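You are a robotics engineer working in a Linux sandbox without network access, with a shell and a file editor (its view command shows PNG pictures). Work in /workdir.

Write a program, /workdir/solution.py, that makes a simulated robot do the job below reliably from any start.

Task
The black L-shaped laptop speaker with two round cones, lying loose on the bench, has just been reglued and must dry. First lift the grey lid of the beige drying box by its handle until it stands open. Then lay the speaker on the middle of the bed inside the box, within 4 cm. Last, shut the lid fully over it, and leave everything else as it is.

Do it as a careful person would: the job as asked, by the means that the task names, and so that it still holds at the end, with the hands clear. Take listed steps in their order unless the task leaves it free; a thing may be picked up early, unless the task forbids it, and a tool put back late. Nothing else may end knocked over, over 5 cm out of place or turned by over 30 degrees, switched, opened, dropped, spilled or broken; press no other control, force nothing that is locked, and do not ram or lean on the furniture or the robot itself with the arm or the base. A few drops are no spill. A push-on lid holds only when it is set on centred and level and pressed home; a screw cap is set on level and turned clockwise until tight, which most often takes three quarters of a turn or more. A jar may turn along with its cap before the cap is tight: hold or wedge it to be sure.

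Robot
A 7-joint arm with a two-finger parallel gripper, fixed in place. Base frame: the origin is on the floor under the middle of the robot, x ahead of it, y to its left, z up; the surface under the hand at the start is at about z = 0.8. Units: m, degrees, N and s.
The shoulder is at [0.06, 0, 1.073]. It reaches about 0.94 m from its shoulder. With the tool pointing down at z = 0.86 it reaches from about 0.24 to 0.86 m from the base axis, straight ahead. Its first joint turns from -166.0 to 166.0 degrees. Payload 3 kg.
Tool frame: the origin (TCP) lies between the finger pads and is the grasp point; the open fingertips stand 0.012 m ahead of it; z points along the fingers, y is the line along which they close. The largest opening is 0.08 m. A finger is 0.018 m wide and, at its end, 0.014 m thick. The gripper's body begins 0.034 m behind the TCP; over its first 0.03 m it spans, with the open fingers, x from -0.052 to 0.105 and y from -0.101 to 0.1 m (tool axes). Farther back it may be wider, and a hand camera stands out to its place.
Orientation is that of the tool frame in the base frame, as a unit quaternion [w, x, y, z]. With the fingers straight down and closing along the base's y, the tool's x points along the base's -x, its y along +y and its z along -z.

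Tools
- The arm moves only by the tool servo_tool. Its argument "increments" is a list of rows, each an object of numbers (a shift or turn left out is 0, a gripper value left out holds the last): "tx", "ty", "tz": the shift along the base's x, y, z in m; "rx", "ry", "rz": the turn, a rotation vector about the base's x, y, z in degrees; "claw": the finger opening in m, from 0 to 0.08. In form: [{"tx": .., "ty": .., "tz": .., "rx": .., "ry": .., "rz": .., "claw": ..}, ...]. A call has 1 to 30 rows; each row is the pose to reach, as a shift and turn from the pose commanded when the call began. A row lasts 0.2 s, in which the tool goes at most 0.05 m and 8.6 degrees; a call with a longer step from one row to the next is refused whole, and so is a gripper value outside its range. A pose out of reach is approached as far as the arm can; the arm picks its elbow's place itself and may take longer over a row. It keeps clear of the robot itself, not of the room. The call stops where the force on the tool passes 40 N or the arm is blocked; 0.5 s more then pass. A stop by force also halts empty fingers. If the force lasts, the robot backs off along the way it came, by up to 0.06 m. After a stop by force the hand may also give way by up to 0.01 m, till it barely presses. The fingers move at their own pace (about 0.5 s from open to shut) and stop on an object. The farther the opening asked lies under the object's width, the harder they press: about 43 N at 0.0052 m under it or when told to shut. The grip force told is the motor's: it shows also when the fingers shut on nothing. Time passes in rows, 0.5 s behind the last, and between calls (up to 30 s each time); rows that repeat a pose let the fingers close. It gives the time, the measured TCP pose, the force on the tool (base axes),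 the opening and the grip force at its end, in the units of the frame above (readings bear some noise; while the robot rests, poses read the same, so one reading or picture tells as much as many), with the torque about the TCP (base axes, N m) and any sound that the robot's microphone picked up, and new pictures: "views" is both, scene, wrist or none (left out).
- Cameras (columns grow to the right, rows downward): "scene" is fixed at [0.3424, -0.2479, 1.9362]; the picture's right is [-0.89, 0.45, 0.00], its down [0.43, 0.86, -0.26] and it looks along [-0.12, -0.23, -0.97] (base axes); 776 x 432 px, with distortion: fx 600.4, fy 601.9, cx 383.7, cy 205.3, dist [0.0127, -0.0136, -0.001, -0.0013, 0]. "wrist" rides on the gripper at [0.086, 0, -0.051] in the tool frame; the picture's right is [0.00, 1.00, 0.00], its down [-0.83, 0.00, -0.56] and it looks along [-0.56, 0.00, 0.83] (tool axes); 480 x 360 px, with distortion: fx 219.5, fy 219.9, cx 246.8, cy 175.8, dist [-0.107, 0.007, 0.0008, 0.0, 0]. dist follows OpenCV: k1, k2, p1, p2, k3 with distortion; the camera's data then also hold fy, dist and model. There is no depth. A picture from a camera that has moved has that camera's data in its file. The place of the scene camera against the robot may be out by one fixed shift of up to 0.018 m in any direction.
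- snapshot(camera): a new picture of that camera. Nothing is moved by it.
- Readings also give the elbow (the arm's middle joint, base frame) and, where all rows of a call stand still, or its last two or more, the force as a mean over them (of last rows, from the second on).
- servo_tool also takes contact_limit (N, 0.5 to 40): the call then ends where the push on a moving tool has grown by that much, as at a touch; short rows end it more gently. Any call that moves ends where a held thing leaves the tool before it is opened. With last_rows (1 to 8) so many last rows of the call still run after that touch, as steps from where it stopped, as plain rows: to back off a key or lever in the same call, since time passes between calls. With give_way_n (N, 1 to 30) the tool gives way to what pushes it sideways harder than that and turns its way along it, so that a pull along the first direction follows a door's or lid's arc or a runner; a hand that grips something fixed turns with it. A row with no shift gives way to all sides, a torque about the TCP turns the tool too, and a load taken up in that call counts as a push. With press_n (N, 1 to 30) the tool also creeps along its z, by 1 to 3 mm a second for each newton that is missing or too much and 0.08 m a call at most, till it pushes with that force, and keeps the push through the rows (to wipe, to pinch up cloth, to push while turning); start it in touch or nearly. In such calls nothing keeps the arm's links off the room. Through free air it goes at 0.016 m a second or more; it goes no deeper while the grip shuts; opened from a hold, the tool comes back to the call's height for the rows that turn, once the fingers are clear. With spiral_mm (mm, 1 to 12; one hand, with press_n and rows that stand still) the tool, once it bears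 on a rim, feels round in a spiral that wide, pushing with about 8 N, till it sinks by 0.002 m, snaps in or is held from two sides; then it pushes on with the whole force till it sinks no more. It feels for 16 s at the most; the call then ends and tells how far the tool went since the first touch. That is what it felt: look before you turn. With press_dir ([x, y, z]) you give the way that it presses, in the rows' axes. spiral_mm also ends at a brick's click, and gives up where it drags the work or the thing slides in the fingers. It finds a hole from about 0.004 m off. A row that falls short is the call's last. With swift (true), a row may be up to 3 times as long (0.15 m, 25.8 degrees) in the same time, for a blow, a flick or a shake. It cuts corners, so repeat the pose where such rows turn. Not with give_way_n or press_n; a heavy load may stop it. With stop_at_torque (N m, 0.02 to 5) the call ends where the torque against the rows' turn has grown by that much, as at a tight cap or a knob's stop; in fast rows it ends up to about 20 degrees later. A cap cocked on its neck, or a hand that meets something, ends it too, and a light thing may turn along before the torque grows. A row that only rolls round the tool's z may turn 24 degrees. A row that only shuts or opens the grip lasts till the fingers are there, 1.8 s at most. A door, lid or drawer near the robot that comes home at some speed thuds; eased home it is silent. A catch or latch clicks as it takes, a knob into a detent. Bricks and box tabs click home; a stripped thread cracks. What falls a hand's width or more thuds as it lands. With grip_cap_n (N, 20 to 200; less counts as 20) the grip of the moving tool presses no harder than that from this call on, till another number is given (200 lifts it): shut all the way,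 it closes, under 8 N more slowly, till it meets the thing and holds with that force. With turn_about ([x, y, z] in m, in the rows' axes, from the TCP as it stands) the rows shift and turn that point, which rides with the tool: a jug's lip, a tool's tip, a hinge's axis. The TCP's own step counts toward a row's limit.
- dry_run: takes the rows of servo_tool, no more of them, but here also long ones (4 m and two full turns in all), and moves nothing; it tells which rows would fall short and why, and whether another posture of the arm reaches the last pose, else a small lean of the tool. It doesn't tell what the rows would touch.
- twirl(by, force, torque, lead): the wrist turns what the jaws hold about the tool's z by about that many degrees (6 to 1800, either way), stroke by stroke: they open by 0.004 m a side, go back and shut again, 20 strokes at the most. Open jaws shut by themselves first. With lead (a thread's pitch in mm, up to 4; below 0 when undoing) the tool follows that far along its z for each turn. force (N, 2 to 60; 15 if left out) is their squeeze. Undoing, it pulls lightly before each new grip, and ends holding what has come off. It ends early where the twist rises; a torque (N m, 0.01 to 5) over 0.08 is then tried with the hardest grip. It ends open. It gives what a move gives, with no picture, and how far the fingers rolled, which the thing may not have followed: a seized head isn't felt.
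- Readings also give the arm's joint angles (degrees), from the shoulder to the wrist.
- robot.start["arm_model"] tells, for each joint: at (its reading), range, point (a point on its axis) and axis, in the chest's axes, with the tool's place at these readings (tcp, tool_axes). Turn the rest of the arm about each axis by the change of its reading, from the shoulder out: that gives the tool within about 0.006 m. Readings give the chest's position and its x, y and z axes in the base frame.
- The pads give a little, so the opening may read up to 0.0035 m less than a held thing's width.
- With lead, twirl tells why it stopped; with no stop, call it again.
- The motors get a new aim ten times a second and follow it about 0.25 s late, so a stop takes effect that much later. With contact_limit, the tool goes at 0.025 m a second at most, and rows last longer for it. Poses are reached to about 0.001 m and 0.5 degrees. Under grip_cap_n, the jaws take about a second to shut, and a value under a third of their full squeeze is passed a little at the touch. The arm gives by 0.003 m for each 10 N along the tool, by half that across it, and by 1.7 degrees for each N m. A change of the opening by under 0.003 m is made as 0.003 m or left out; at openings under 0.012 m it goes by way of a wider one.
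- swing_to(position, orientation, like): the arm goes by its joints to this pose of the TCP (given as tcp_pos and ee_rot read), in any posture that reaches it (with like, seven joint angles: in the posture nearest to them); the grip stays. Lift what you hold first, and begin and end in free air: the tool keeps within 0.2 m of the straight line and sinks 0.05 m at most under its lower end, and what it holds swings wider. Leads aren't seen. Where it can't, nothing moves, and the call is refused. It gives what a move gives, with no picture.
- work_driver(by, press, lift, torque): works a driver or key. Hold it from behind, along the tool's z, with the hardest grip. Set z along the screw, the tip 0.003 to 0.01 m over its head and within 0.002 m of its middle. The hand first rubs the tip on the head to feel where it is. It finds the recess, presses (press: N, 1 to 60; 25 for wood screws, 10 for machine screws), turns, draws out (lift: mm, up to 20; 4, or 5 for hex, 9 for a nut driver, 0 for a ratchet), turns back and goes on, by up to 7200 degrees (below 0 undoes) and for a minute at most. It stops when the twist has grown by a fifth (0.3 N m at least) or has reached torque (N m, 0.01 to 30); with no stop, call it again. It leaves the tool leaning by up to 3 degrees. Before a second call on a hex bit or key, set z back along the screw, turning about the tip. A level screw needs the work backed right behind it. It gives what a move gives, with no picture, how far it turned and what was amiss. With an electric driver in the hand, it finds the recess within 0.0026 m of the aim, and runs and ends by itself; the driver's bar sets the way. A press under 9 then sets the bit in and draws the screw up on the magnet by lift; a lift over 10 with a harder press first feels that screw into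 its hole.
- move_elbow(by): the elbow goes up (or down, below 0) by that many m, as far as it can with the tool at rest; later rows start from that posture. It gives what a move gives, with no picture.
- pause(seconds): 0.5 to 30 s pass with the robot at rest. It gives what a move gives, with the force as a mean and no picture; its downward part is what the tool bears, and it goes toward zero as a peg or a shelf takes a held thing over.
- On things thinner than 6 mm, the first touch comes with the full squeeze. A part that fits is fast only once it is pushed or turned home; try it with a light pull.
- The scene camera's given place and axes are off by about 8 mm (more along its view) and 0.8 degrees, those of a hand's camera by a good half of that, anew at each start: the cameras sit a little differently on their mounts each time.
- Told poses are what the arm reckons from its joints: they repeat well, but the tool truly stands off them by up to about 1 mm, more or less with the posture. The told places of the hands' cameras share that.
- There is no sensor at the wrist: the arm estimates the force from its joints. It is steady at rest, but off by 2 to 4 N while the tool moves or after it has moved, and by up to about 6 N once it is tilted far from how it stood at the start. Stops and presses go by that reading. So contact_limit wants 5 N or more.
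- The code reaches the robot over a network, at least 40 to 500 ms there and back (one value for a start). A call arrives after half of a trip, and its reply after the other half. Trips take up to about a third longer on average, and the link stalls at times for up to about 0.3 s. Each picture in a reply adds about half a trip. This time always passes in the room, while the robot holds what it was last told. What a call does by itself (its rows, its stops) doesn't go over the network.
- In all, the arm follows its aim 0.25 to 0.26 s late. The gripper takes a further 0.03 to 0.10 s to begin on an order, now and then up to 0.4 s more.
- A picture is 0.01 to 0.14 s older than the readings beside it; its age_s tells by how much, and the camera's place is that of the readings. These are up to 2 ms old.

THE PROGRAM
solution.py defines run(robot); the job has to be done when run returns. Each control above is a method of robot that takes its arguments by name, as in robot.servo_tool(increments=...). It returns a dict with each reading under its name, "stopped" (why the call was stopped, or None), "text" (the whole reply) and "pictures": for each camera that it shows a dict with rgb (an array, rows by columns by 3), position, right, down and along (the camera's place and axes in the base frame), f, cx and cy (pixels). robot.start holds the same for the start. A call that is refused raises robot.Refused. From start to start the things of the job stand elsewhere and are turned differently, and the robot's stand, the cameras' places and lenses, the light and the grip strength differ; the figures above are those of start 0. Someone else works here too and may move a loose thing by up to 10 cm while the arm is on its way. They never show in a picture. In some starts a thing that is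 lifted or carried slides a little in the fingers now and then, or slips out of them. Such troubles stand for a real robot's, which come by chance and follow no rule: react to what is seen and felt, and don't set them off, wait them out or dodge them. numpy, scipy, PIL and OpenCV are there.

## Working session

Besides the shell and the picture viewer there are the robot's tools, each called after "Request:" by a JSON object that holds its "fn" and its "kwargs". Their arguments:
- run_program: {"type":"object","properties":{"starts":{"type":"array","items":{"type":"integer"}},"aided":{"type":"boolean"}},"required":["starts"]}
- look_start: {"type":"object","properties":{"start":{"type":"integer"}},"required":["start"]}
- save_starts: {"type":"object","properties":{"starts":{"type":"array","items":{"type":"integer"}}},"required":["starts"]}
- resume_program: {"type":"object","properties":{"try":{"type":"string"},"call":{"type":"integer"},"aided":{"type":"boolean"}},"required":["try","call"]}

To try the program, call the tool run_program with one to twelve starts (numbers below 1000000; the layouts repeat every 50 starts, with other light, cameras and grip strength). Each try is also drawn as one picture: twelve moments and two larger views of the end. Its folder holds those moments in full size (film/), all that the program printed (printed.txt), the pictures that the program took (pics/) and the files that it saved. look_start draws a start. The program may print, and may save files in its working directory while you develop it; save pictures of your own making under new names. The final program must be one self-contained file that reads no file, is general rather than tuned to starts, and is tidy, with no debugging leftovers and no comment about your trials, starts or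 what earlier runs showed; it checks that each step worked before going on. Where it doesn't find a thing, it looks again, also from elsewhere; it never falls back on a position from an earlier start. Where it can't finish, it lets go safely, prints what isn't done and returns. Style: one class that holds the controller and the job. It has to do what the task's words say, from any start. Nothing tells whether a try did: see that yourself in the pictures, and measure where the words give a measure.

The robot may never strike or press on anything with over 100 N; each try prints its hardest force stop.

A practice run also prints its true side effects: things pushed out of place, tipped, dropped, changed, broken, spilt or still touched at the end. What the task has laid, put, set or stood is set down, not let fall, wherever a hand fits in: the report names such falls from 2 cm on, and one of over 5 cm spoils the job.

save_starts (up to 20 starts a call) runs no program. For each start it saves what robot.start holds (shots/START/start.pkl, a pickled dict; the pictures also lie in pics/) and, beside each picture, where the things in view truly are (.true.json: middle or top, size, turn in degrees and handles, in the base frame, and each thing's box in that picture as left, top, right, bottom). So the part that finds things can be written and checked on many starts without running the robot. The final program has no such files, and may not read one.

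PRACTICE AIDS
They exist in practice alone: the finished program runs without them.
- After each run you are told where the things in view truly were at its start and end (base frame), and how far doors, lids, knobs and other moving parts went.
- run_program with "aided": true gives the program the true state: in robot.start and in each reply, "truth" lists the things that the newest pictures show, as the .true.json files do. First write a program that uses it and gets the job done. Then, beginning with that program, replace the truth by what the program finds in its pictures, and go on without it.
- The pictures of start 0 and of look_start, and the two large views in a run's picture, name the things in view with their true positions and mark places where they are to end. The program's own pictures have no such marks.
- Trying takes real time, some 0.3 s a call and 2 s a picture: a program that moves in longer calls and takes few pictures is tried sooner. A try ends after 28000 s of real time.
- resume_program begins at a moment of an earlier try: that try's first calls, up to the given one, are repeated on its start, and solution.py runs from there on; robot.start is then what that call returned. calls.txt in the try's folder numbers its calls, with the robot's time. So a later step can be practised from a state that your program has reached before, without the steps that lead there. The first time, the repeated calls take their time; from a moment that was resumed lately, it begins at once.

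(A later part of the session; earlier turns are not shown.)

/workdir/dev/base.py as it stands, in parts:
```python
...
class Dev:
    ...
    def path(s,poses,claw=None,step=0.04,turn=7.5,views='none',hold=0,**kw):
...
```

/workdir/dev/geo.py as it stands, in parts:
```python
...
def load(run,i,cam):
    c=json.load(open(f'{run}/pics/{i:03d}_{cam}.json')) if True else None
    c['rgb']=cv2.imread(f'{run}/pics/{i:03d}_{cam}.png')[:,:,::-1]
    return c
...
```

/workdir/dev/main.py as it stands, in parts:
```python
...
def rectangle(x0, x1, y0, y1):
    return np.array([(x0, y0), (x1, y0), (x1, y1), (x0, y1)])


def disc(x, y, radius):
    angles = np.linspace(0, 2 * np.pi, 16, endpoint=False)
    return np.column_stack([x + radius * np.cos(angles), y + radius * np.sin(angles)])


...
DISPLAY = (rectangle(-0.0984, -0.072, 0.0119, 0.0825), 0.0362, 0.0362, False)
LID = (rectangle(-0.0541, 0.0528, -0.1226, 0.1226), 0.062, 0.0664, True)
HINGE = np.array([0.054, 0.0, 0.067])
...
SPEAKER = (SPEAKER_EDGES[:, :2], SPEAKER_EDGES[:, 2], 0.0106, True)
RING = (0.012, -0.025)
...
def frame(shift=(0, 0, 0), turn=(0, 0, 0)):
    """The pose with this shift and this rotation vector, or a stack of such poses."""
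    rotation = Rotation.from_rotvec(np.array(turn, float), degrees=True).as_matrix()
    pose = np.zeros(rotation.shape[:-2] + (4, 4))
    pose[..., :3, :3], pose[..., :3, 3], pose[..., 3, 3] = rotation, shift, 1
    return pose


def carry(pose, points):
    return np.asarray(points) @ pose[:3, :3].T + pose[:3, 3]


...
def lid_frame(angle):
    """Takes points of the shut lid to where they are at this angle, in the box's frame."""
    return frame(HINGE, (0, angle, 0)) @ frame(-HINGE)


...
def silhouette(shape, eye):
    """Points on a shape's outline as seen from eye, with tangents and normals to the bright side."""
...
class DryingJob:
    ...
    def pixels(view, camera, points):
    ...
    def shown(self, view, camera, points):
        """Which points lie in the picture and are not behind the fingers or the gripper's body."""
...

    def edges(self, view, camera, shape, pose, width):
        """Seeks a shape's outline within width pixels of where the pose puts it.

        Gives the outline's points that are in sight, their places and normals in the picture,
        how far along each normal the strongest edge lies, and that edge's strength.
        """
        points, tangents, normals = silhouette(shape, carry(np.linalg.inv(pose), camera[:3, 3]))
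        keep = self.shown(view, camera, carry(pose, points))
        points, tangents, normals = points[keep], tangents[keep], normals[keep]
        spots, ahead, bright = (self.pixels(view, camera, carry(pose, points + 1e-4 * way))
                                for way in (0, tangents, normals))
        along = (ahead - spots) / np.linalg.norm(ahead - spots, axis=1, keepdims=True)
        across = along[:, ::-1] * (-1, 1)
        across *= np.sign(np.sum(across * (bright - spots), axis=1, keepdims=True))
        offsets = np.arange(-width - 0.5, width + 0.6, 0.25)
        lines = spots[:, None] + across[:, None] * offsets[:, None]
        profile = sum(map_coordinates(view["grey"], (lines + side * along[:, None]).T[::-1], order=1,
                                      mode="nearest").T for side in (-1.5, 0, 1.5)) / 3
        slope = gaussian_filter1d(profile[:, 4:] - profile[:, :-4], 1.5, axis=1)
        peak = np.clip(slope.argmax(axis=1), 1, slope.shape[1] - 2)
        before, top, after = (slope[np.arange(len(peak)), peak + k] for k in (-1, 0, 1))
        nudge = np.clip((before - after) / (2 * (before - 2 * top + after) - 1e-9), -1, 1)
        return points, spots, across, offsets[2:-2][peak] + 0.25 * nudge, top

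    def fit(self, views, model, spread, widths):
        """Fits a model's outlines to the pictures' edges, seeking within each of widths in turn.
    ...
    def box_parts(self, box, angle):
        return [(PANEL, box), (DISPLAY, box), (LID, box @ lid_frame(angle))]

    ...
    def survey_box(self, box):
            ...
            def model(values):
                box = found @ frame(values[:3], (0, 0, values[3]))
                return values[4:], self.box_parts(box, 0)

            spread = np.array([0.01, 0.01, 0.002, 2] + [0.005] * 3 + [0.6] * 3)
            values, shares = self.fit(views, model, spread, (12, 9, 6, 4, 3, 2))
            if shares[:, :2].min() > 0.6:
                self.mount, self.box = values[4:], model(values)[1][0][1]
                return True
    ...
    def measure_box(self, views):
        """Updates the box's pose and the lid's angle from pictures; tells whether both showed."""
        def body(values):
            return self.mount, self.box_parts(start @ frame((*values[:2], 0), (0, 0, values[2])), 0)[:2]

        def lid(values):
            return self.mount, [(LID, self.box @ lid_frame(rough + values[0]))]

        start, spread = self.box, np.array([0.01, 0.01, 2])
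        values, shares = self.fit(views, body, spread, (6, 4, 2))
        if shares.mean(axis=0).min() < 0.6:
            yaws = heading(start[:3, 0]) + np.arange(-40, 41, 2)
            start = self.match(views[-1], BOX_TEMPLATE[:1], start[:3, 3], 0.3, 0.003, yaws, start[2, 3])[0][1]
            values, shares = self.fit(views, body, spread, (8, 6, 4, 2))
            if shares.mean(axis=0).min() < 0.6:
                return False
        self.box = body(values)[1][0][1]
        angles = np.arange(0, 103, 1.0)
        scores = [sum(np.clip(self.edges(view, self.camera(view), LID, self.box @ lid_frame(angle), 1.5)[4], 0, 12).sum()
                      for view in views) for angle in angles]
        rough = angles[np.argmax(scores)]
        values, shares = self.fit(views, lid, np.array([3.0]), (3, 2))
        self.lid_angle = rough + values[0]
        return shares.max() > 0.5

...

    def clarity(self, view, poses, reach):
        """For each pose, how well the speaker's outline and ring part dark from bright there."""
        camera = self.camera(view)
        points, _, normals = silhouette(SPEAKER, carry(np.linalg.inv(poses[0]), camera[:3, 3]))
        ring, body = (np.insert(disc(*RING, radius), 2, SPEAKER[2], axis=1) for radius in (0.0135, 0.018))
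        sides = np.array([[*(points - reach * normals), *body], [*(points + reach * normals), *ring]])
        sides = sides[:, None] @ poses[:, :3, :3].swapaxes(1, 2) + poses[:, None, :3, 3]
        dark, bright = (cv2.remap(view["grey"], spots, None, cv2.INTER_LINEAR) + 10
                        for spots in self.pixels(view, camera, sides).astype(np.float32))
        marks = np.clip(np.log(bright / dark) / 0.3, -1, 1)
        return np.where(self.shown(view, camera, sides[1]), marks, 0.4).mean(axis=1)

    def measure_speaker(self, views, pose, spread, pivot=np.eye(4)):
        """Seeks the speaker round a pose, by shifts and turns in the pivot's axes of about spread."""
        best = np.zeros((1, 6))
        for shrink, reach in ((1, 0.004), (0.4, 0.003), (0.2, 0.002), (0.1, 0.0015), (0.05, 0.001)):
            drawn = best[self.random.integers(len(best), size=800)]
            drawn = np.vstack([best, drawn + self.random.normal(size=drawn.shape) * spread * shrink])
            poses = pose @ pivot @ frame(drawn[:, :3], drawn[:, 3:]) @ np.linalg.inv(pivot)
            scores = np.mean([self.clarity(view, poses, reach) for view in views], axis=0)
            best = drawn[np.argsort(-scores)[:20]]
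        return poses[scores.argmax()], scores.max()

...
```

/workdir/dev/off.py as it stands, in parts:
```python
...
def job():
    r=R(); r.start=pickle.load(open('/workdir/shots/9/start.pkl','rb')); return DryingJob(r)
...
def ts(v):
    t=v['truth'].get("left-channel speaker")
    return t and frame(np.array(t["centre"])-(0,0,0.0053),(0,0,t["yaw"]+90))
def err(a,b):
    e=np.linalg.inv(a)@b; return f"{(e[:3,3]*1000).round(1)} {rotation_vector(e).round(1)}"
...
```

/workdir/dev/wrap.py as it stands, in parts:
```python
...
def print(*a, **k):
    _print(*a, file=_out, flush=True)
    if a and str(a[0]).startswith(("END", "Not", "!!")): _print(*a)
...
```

```bash
cd /workdir && grep -h "left the tool" runs/009_*/log.txt | cut -c1-200; tail -n +28 runs/009_start0/log.txt | cut -c1-170 | head -32; python dev/off.py 9:5 113 116 119 129 132 63
```

```text
   #100 servo_tool t=161.3 stopped=stopped in row 4: the held thing left the tool; the commanded pose is now the measured one F=[0.6, -1.8, -2.0] p=[0.1899, -0.4243, 0.8413] q=[-161.9, -70.6, 97.7, 14
   #132 servo_tool t=200.6 stopped=stopped in row 4: the held thing left the tool; the commanded pose is now the measured one F=[2.2, -0.4, -0.2] p=[0.1941, -0.426, 0.8424] q=[-161.9, -69.1, 98.0, 147
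   #68 servo_tool t=104.9 stopped=stopped in row 4: the held thing left the tool; the commanded pose is now the measured one F=[-1.7, 0.7, 1.6] p=[0.1123, -0.2584, 0.838] q=[-138.1, -51.7, 88.0, 172.7
   #154 servo_tool t=189.9 stopped=stopped in row 7: the held thing left the tool; the commanded pose is now the measured one F=[-0.5, 0.5, 1.5] p=[0.0071, -0.4258, 0.8337] q=[-144.8, 13.3, 43.5, 149.
   #121 servo_tool t=195.1 stopped=stopped in row 4: the held thing left the tool; the commanded pose is now the measured one F=[0.7, -1.6, 0.5] p=[0.579, 0.3335, 0.8442] q=[6.3, 31.2, 27.1, 118.3, -6
   #100 servo_tool t=161.3 stopped=stopped in row 4: the held thing left the tool; the commanded pose is now the measured one F=[0.6, -1.8, -2.0] p=[0.1899, -0.4243, 0.84
   #100 move short: err [-0.   0.1  0.1] [ 0.1 -0.  -0. ] q=[-161.9, -70.6, 97.7, 148.1, 102.2, 67.6, -82.2]
#105 look_on_bench 0.97 at [-0.431 -0.003 -0.002] chg [ 0.3 -0.9  0. ] [ 0.   0.  -1.3] err [-0.9 -1.3  0.3] [ 0.   0.  -0.3] 0
#108 still_there 0.76 at [-0.432 -0.002 -0.   ] chg [-0.5  0.8  1.1] [ 0.5 -0.1  0.8] err [-1.4 -0.5  1.4] [ 0.5 -0.1  0.5] 0
#111 still_there 0.50 at [-0.434  0.     0.001] chg [-2.6  2.3  1.1] [-0.2 -0.2 -0.4] err [-4.   1.8  2.5] [ 0.3 -0.3  0.1] 0
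#114 still_held 0.57 at [-0.432 -0.     0.025] chg [ 2.8 -0.8 -0.2] [-0.4  0.1 -0.7] err [-1.7  1.1  0.8] [-0.  -0.1 -0.6] 0
#117 still_held 0.56 at [-0.418 -0.     0.025] chg [-0.1  0.1  0.3] [-0.   0.1 -0. ] err [-0.9  1.2  1. ] [ 0.  -0.1 -0.9] 0
#124 look_on_bench 0.71 at [-0.413 -0.002 -0.002] chg [ 3.3 -0.   0. ] [ 0.   0.  -3.4] err [ 3.7 -1.7 -0.7] [ 0.   0.  -2.4] 2
#127 still_there 0.87 at [-0.417 -0.001  0.   ] chg [-4.   1.2  2. ] [-0.2 -0.5  1.5] err [-0.3 -0.3  1.3] [-0.2 -0.5 -1. ] 2
#130 still_there 0.52 at [-0.415 -0.001  0.   ] chg [ 1.9  0.1 -0.4] [ 0.1 -1.4 -0.1] err [ 1.6 -0.2  1. ] [-0.1 -1.9 -1.1] 2
   #132 servo_tool t=200.6 stopped=stopped in row 4: the held thing left the tool; the commanded pose is now the measured one F=[2.2, -0.4, -0.2] p=[0.1941, -0.426, 0.842
   #132 move short: err [ 0.4  0.3 -0.5] [-0.1  0.   0.1] q=[-161.9, -69.1, 98.0, 147.2, 100.1, 65.5, -81.9]
#137 look_on_bench 0.92 at [-0.422  0.    -0.002] chg [1.8 0.6 0. ] [ 0.   0.  -3.4] err [ 1.5 -0.4 -0.7] [ 0.   0.  -0.4] 4
#140 still_there 0.77 at [-0.423 -0.     0.001] chg [-0.8 -0.7  2.5] [ 0.7 -1.7 -1.5] err [ 0.7 -1.1  1.8] [ 0.7 -1.7 -1.9] 4
#143 still_there 0.40 at [-0.424 -0.     0.   ] chg [-1.1 -0.3 -0.8] [ 0.5 -0.5 -2.5] err [-0.4 -1.3  1.1] [ 1.2 -2.2 -4.4] 4
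#147 look_on_bench 0.92 at [-0.423  0.    -0.002] chg [0.6 0.3 0. ] [0.  0.  2.3] err [ 1.3 -0.8 -0.7] [ 0.   0.  -0.7] 4
#150 still_there 0.78 at [-0.422 -0.    -0.   ] chg [ 0.3 -0.2  1.2] [ 1.9 -0.7 -1. ] err [ 1.6 -1.   0.5] [ 1.8 -0.7 -1.7] 4
#153 still_there 0.51 at [-0.424  0.    -0.001] chg [-1.4  0.5 -0.7] [ 0.4 -0.6  0.7] err [ 0.3 -0.4 -0.1] [ 2.2 -1.3 -1. ] 4
#156 still_held 0.50 at [-0.424  0.003  0.026] chg [-0.2  1.7  2.2] [ 0.7 -0.  -0.2] err [-0.9  1.2  1. ] [ 3.  -1.3 -0.9] 4
#159 still_held 0.58 at [-0.419  0.     0.025] chg [-0.4  0.4  0.4] [ 0.3 -0.4 -0.2] err [-1.9  0.9  2. ] [-0.  -0.4 -1.2] 0
#166 look_on_bench 0.72 at [-0.417 -0.002 -0.002] chg [-0.5  0.2  0. ] [0.  0.  0.1] err [ 1.1 -1.2 -0.7] [0.  0.  1.1] 1
#169 still_there 0.87 at [-0.419 -0.002  0.001] chg [-2.1 -0.1  2.1] [-0.  -0.4 -0.9] err [-0.9 -1.3  1.4] [ 0.  -0.4  0.2] 1
#172 still_there 0.52 at [-0.417 -0.001  0.   ] chg [ 1.7  1.  -0.2] [-0.1 -1.1  0.1] err [ 0.8 -0.3  1.2] [-0.1 -1.5  0.3] 1
#175 still_held 0.57 at [-0.42   0.     0.026] chg [-2.4  0.8  0.3] [-0.   0.2 -0. ] err [-0.9  1.6  1.7] [-0.1 -1.4  0.4] 1
#178 still_held 0.58 at [-0.418 -0.     0.025] chg [-0.2  0.  -0.3] [-0.2 -0.2 -0.5] err [-1.6  0.9  0.9] [-0.1 -0.2 -0.5] 0
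!! Traceback (most recent call last):
  File "solution.py", line 800, in run
    try: job.run()
         ~~~~~~~^^
  File "solution.py", line 735, in run
    self.lay_speaker()
    ~~~~~~~~~~~~~~~~^^
```

View /workdir/view/a.png

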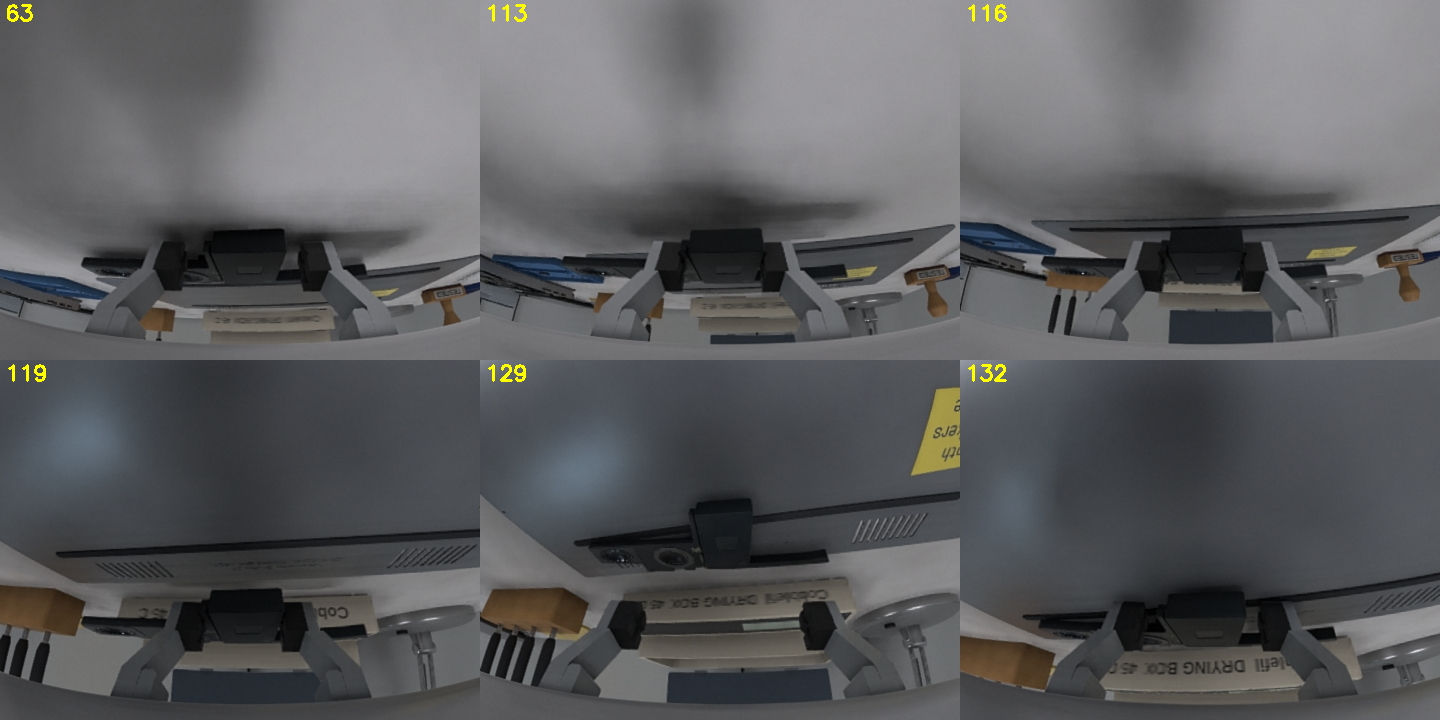

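```bash
cd /workdir && python - <<'E'
s=open('dev/main.py').read()
s=s.replace("LID = (rectangle(-0.0541, 0.0528, -0.1226, 0.1226), 0.062, 0.0664, True)","LID = (rectangle(-0.0535, 0.0529, -0.1226, 0.1226), 0.062, 0.0666, True)\nLID_INSIDE = (LID[0], 0.062, 0.062, True)")
a=s.index("    def edges("); b=s.index("        offsets = np.arange(-width")
s=s[:a]+'''    def outline(self, view, camera, shape, pose):
        """Points on a shape's outline, their places in the picture and the way to its bright side."""
        points, tangents, normals = silhouette(shape, carry(np.linalg.inv(pose), camera[:3, 3]))
        spots, ahead, bright = (self.pixels(view, camera, carry(pose, points + 1e-4 * way))
                                for way in (0, tangents, normals))
        across = (ahead - spots)[:, ::-1] * (-1, 1) / (np.linalg.norm(ahead - spots, axis=1, keepdims=True) + 1e-9)
        return points, spots, across * np.sign(np.sum(across * (bright - spots), axis=1, keepdims=True))

    def edges(self, view, camera, shape, pose, width):
        """Seeks a shape's outline within width pixels of where the pose puts it.

        Gives the outline's points that are in sight, their places and normals in the picture,
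        how far along each normal the strongest edge lies, and that edge's strength.
        """
        outline = self.outline(view, camera, shape, pose)
        keep = self.shown(view, camera, carry(pose, outline[0]))
        points, spots, across = (values[keep] for values in outline)
        along = across[:, ::-1] * (-1, 1)
'''+s[b:]
a=s.index("    def clarity("); b=s.index("    def measure_speaker(")
s=s[:a]+'''    def clarity(self, view, poses, reach):
        """For each pose, how well the speaker's outline and ring part dark from bright there."""
        camera = self.camera(view)
        points, _, across = self.outline(view, camera, SPEAKER, poses[0])
        ring, body = (np.insert(disc(*RING, radius), 2, SPEAKER[2], axis=1) for radius in (0.0135, 0.018))
        sides = np.array([[*points, *body], [*points, *ring]])
        sides = sides[:, None] @ poses[:, :3, :3].swapaxes(1, 2) + poses[:, None, :3, 3]
        spots = self.pixels(view, camera, sides)
        step = reach * view["focal"][0] / np.linalg.norm(poses[0, :3, 3] - camera[:3, 3]) * across
        spots[:, :, :len(points)] += np.array([-step, step])[:, None]
        dark, bright = (cv2.remap(view["grey"], side, None, cv2.INTER_LINEAR) + 10 for side in spots.astype(np.float32))
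        marks = np.clip(np.log(bright / dark) / 0.4, -1, 1)
        seen = self.shown(view, camera, sides[1])
        return (np.sum(marks * seen, axis=1) + 0.4 * (seen[0].sum() - seen.sum(axis=1))) / max(seen[0].sum(), 40)

'''+s[b:]
s=s.replace('''        scores = [sum(np.clip(self.edges(view, self.camera(view), LID, self.box @ lid_frame(angle), 1.5)[4], 0, 12).sum()
                      for view in views) for angle in angles]''','''        scores = [sum(np.clip(self.edges(view, self.camera(view), shape, self.box @ lid_frame(angle), 1)[4], 0, 20).sum()
                      for view in views for shape in (LID, LID, LID_INSIDE)) for angle in angles]''')
s=s.replace("values, shares = self.fit(views, lid, np.array([3.0]), (3, 2))","values, shares = self.fit(views, lid, np.array([3.0]), (2, 2))")
s=s.replace('''                box = found @ frame(values[:3], (0, 0, values[3]))
                return values[4:], self.box_parts(box, 0)

            spread = np.array([0.01, 0.01, 0.002, 2] + [0.005] * 3 + [0.6] * 3)
            values, shares = self.fit(views, model, spread, (12, 9, 6, 4, 3, 2))
            if shares[:, :2].min() > 0.6:
                self.mount, self.box = values[4:], model(values)[1][0][1]''','''                return values[3:], self.box_parts(found @ frame((*values[:2], 0), (0, 0, values[2])), 0)

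            spread = np.array([0.01, 0.01, 2] + [0.005] * 3 + [0.6] * 3)
            values, shares = self.fit(views, model, spread, (30, 20, 12, 8, 5, 3, 2))
            if shares[:, :2].min() > 0.6:
                self.mount, self.box = values[3:], model(values)[1][0][1]''')
open('dev/main.py','w').write(s)
E
cat > /tmp/a.py <<'E'
import sys,time; sys.path.insert(0,'/workdir/dev')
from off import *
j=job()
for v in pickle.load(open('/tmp/lid.pkl','rb')):
    j.mount=v['mount']; j.box=v['box']; t=time.time(); ok=j.measure_box([v]); print(f"{v['run']}#{v['n']} {v['a']} {j.lid_angle-v['a']:+.1f}{'' if ok else ' FAIL'}",end=' | ')
print(time.time()-t)
E
python /tmp/a.py; cat > dev/t_hand.py <<'E'
import sys,time; sys.path.insert(0,'/workdir/dev')
from off import *
j=job(); rng=np.random.default_rng(0); M={v['run']:v['mount'] for v in pickle.load(open('/tmp/lid.pkl','rb'))}
for run in sys.argv[1:]:
  for v in [v for v in views(run) if v['held'] is not None and v['on_hand']][:6]:
    j.mount=M.get(run,v['mount']); T=v['tool']; t=v['truth']['left-channel speaker']
    S=ts(v)@frame((0,0,0.0003))
    if t.get('tilt',0)>1: continue
    out=[]
    for k in range(3):
        st=T@frame(np.array([[0,0,0],[.006,0,.003],[-.006,0,-.003]][k]),(0,[0,12,-12][k],0))@np.linalg.inv(T)@S
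        p,sh=j.measure_speaker([v],st,(0.004, 0.0007, 0.003, 0.5, 7, 0.5),np.linalg.inv(S)@T)
        out.append(f"{sh:.2f} {err(S,p)}")
    print(run,v['n'],' | '.join(out),'%.2f'%j.clarity(v,S[None],0.001)[0])
E
python dev/t_hand.py 7 9:0 9:5 9:7 9:23
```

```text
7#13 -0.0 -0.2 | 7#22 51.1 +0.2 | 7#29 89.4 -0.8 | 7#35 97.9 -1.4 | 7#68 98.0 -0.6 | 7#71 98.0 -1.5 | 7#78 41.9 -37.2 | 7#86 45.3 -40.5 | 7#95 -0.0 -0.4 | 9:0#13 -0.0 +0.0 | 9:0#22 52.2 +0.1 | 9:0#28 53.4 +0.2 | 9:0#34 54.4 +0.3 | 9:0#41 81.1 +0.1 | 9:0#47 98.0 -0.5 | 9:2#13 -0.0 +0.1 | 9:2#22 51.9 +0.0 | 9:2#28 53.0 +0.1 | 9:2#34 53.8 +0.1 | 9:2#40 54.9 +0.0 | 9:2#47 78.0 -0.0 | 9:2#53 98.3 -0.8 | 9:5#13 -0.0 -0.2 | 9:5#22 52.4 +0.2 | 9:5#29 76.7 +0.1 | 9:5#35 98.0 -0.5 | 9:7#13 -0.0 +0.2 | 9:7#22 52.6 -0.1 | 9:7#29 75.8 +0.1 | 9:7#35 96.4 -0.5 | 9:7#116 96.4 -0.2 | 9:7#119 96.4 -2.1 | 9:19#13 -0.0 -0.2 | 9:19#22 52.3 -0.0 | 9:19#28 53.2 -0.2 | 9:19#34 54.7 -0.0 | 9:19#40 56.1 -0.1 | 9:19#46 57.1 -0.3 | 9:19#52 57.9 +0.1 | 9:19#58 59.2 -0.3 | 9:19#64 60.1 -0.1 | 9:23#165 -0.0 -0.1 | 9:23#174 51.6 -0.1 | 9:23#181 76.2 +0.1 | 9:23#187 94.7 -0.1 | 0.3605043888092041
7 49 0.94 [-2.1 -0.1 -0.3] [0.9 1.7 0.1] | 0.95 [-1.7 -0.4 -0.8] [0.5 0.7 0.1] | 0.90 [ 1.5  0.9 -2.6] [-0.  -0.2  0.3] 0.43
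7 52 0.91 [-4.2  0.8  0. ] [0.9 2.2 0.4] | 0.91 [-5.2  1.1  0.6] [1.1 2.7 1.1] | 0.90 [-1.5 -0.4 -1.4] [0.8 0.2 0.4] 0.18
7 55 0.87 [-1.4  1.9 -1.2] [-0.2  1.1 -0.5] | 0.93 [-2.8  0.7  0. ] [0.4 2.9 0.3] | 0.95 [-2.4  0.4 -0.1] [0.3 3.1 0.1] 0.53
7 58 0.68 [-2.8  0.7 -0.1] [ 0.6  2.3 -0.1] | 0.68 [-4.   0.6  0.4] [0.9 3.1 0.2] | 0.67 [-2.5  0.5 -0.4] [ 0.5  2.2 -0. ] 0.56
7 61 0.38 [ 0.2  0.7 -4.3] [ 1.5 22.7  0.7] | 0.32 [ 1.6  1.  -3.9] [-0.   3.3 -0.3] | 0.29 [15.9 -0.2 30.5] [ -5.2 -39.5   0.7] -0.02
7 65 0.50 [-5.4  2.8  3.6] [0.4 1.4 0.4] | 0.51 [-6.2  2.7  4.2] [0.4 2.5 0.3] | 0.50 [-4.8  2.6  3.1] [0.4 1.7 0.7] 0.39
9:0 63 0.65 [-1.6  0.3  0.3] [0.5 2.2 0. ] | 0.76 [-0.7  0.5 -0.6] [-0.3  1.   0. ] | 0.75 [ 2.   0.1 -2.2] [-0.3 -1.   0.4] 0.61
9:0 66 0.73 [ 0.4  0.4 -1.4] [-0.8 -1.8  0.3] | 0.75 [-0.2  0.5 -1. ] [-0.1 -1.  -0. ] | 0.75 [-0.   0.7 -0.9] [-0.  -1.6  0.3] 0.64
9:0 82 0.81 [-1.9  1.3  0.6] [ 0.5  0.3 -0.4] | 0.78 [-1.6  1.2  0.4] [0.3 0.6 0.4] | 0.85 [-0.1  1.5 -0. ] [ 0.3 -0.3  1.1] 0.65
9:0 85 0.82 [-3.5  1.9  0.6] [0.1 1.2 0.4] | 0.82 [-2.7  1.8  0.1] [0.1 1.2 0.9] | 0.78 [ 0.5  1.1 -1.3] [ 0.2 -0.2  0.5] 0.52
9:0 114 0.84 [-2.6  1.6 -0.4] [0.2 0.1 0.4] | 0.77 [-1.8  1.2 -0.3] [-0.  -0.3  0. ] | 0.86 [-3.7  1.7  0.2] [0.1 0.6 0.1] 0.35
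9:0 117 0.82 [-2.2  2.2  0.1] [0.5 0.5 1.2] | 0.79 [-0.3  1.3 -0.5] [ 0.1 -0.1  0.9] | 0.86 [-1.9  1.9  0. ] [ 0.6  0.1 -0.3] 0.57
9:5 47 0.73 [-0.   1.  -1.5] [ 0.1 -0.1 -0.4] | 0.70 [-0.5  1.3 -0.7] [-0.7 -0.3  0.5] | 0.89 [ 2.2  1.5 -1.7] [0.7 0.7 0.4] 0.47
9:5 50 0.85 [ 1.   0.5 -0.3] [-0.2  1.2  1.5] | 0.84 [ 3.5  0.5 -1. ] [0.3 0.5 0.9] | 0.91 [ 3.1  0.2 -0.9] [-0.2  0.8  0.6] 0.79
9:5 66 0.85 [-0.1  0.5 -0.9] [-0.  -0.1  0.3] | 0.76 [-2.   0.7 -0.6] [-0.3  0.7  0.2] | 0.86 [ 2.4 -0.  -1.7] [0.  0.  0.3] 0.66
9:5 69 0.67 [-0.2  0.4 -0.6] [-0.1 -0.6  0.6] | 0.76 [-0.2  0.6 -0.3] [-0.2  0.6 -0.6] | 0.84 [ 2.5  0.9 -0.9] [0.1 0.1 0.4] 0.57
9:5 94 0.87 [ 0.2  0.2 -1.2] [ 0.4 -0.8 -0.1] | 0.92 [ 3.3  0.3 -1.5] [-0.  -0.4 -0.5] | 0.85 [-0.3  0.3 -1.2] [ 0.2 -0.   0.3] 0.52
9:5 97 0.83 [ 0.3  0.4 -0.8] [-0.3  0.1  0.8] | 0.85 [-0.3  0.5 -0.3] [-0.4 -0.  -0.3] | 0.93 [ 3.7  0.2 -1.4] [-0.5  0.2  0.4] 0.57
9:7 47 0.72 [ 1.6  0.8 -2.1] [ 0.2 -0.3  0.5] | 0.62 [-1.   0.8 -1.1] [-0.9 -0.3  0.1] | 0.74 [ 0.8  0.9 -1.3] [-1.  -0.2 -0.2] 0.14
9:7 50 0.58 [-4.2  2.8 -0.6] [ 0.4  1.4 -0.6] | 0.61 [-6.5  0.6  1.8] [ 0.9 -0.7  0.5] | 0.63 [-0.5  2.  -1.5] [0.4 0.3 0.4] 0.26
9:7 66 0.62 [-0.3  1.8 -0.4] [ 0.2 -1.   0.4] | 0.70 [ 2.3  1.1 -1.1] [ 0.3 -1.4  0.6] | 0.72 [ 3.4  1.  -1.2] [-0.2 -1.6  0.7] 0.46
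9:7 85 0.85 [ 3.2  2.3 -1.6] [ 0.  -1.7  1. ] | 0.73 [ 1.8  2.1 -1. ] [-0.1 -1.5  0.5] | 0.83 [ 0.   3.  -1.1] [ 0.7 -0.8  0.5] 0.55
9:23 199 0.71 [ 1.7  0.1 -1.3] [ 0.2 -0.9 -0. ] | 0.79 [ 1.6  0.6 -0.6] [ 0.6 -2.1 -0.3] | 0.82 [ 2.8  1.  -1.1] [ 0.7 -2.   1. ] 0.53
9:23 237 0.84 [ 1.3  0.7 -2.4] [ 0.3 -0.7  0.5] | 0.83 [ 0.9  0.8 -2. ] [ 0.3 -0.6  0.5] | 0.87 [ 3.1  0.3 -2.8] [-0.1 -1.2  0.4] 0.38
```

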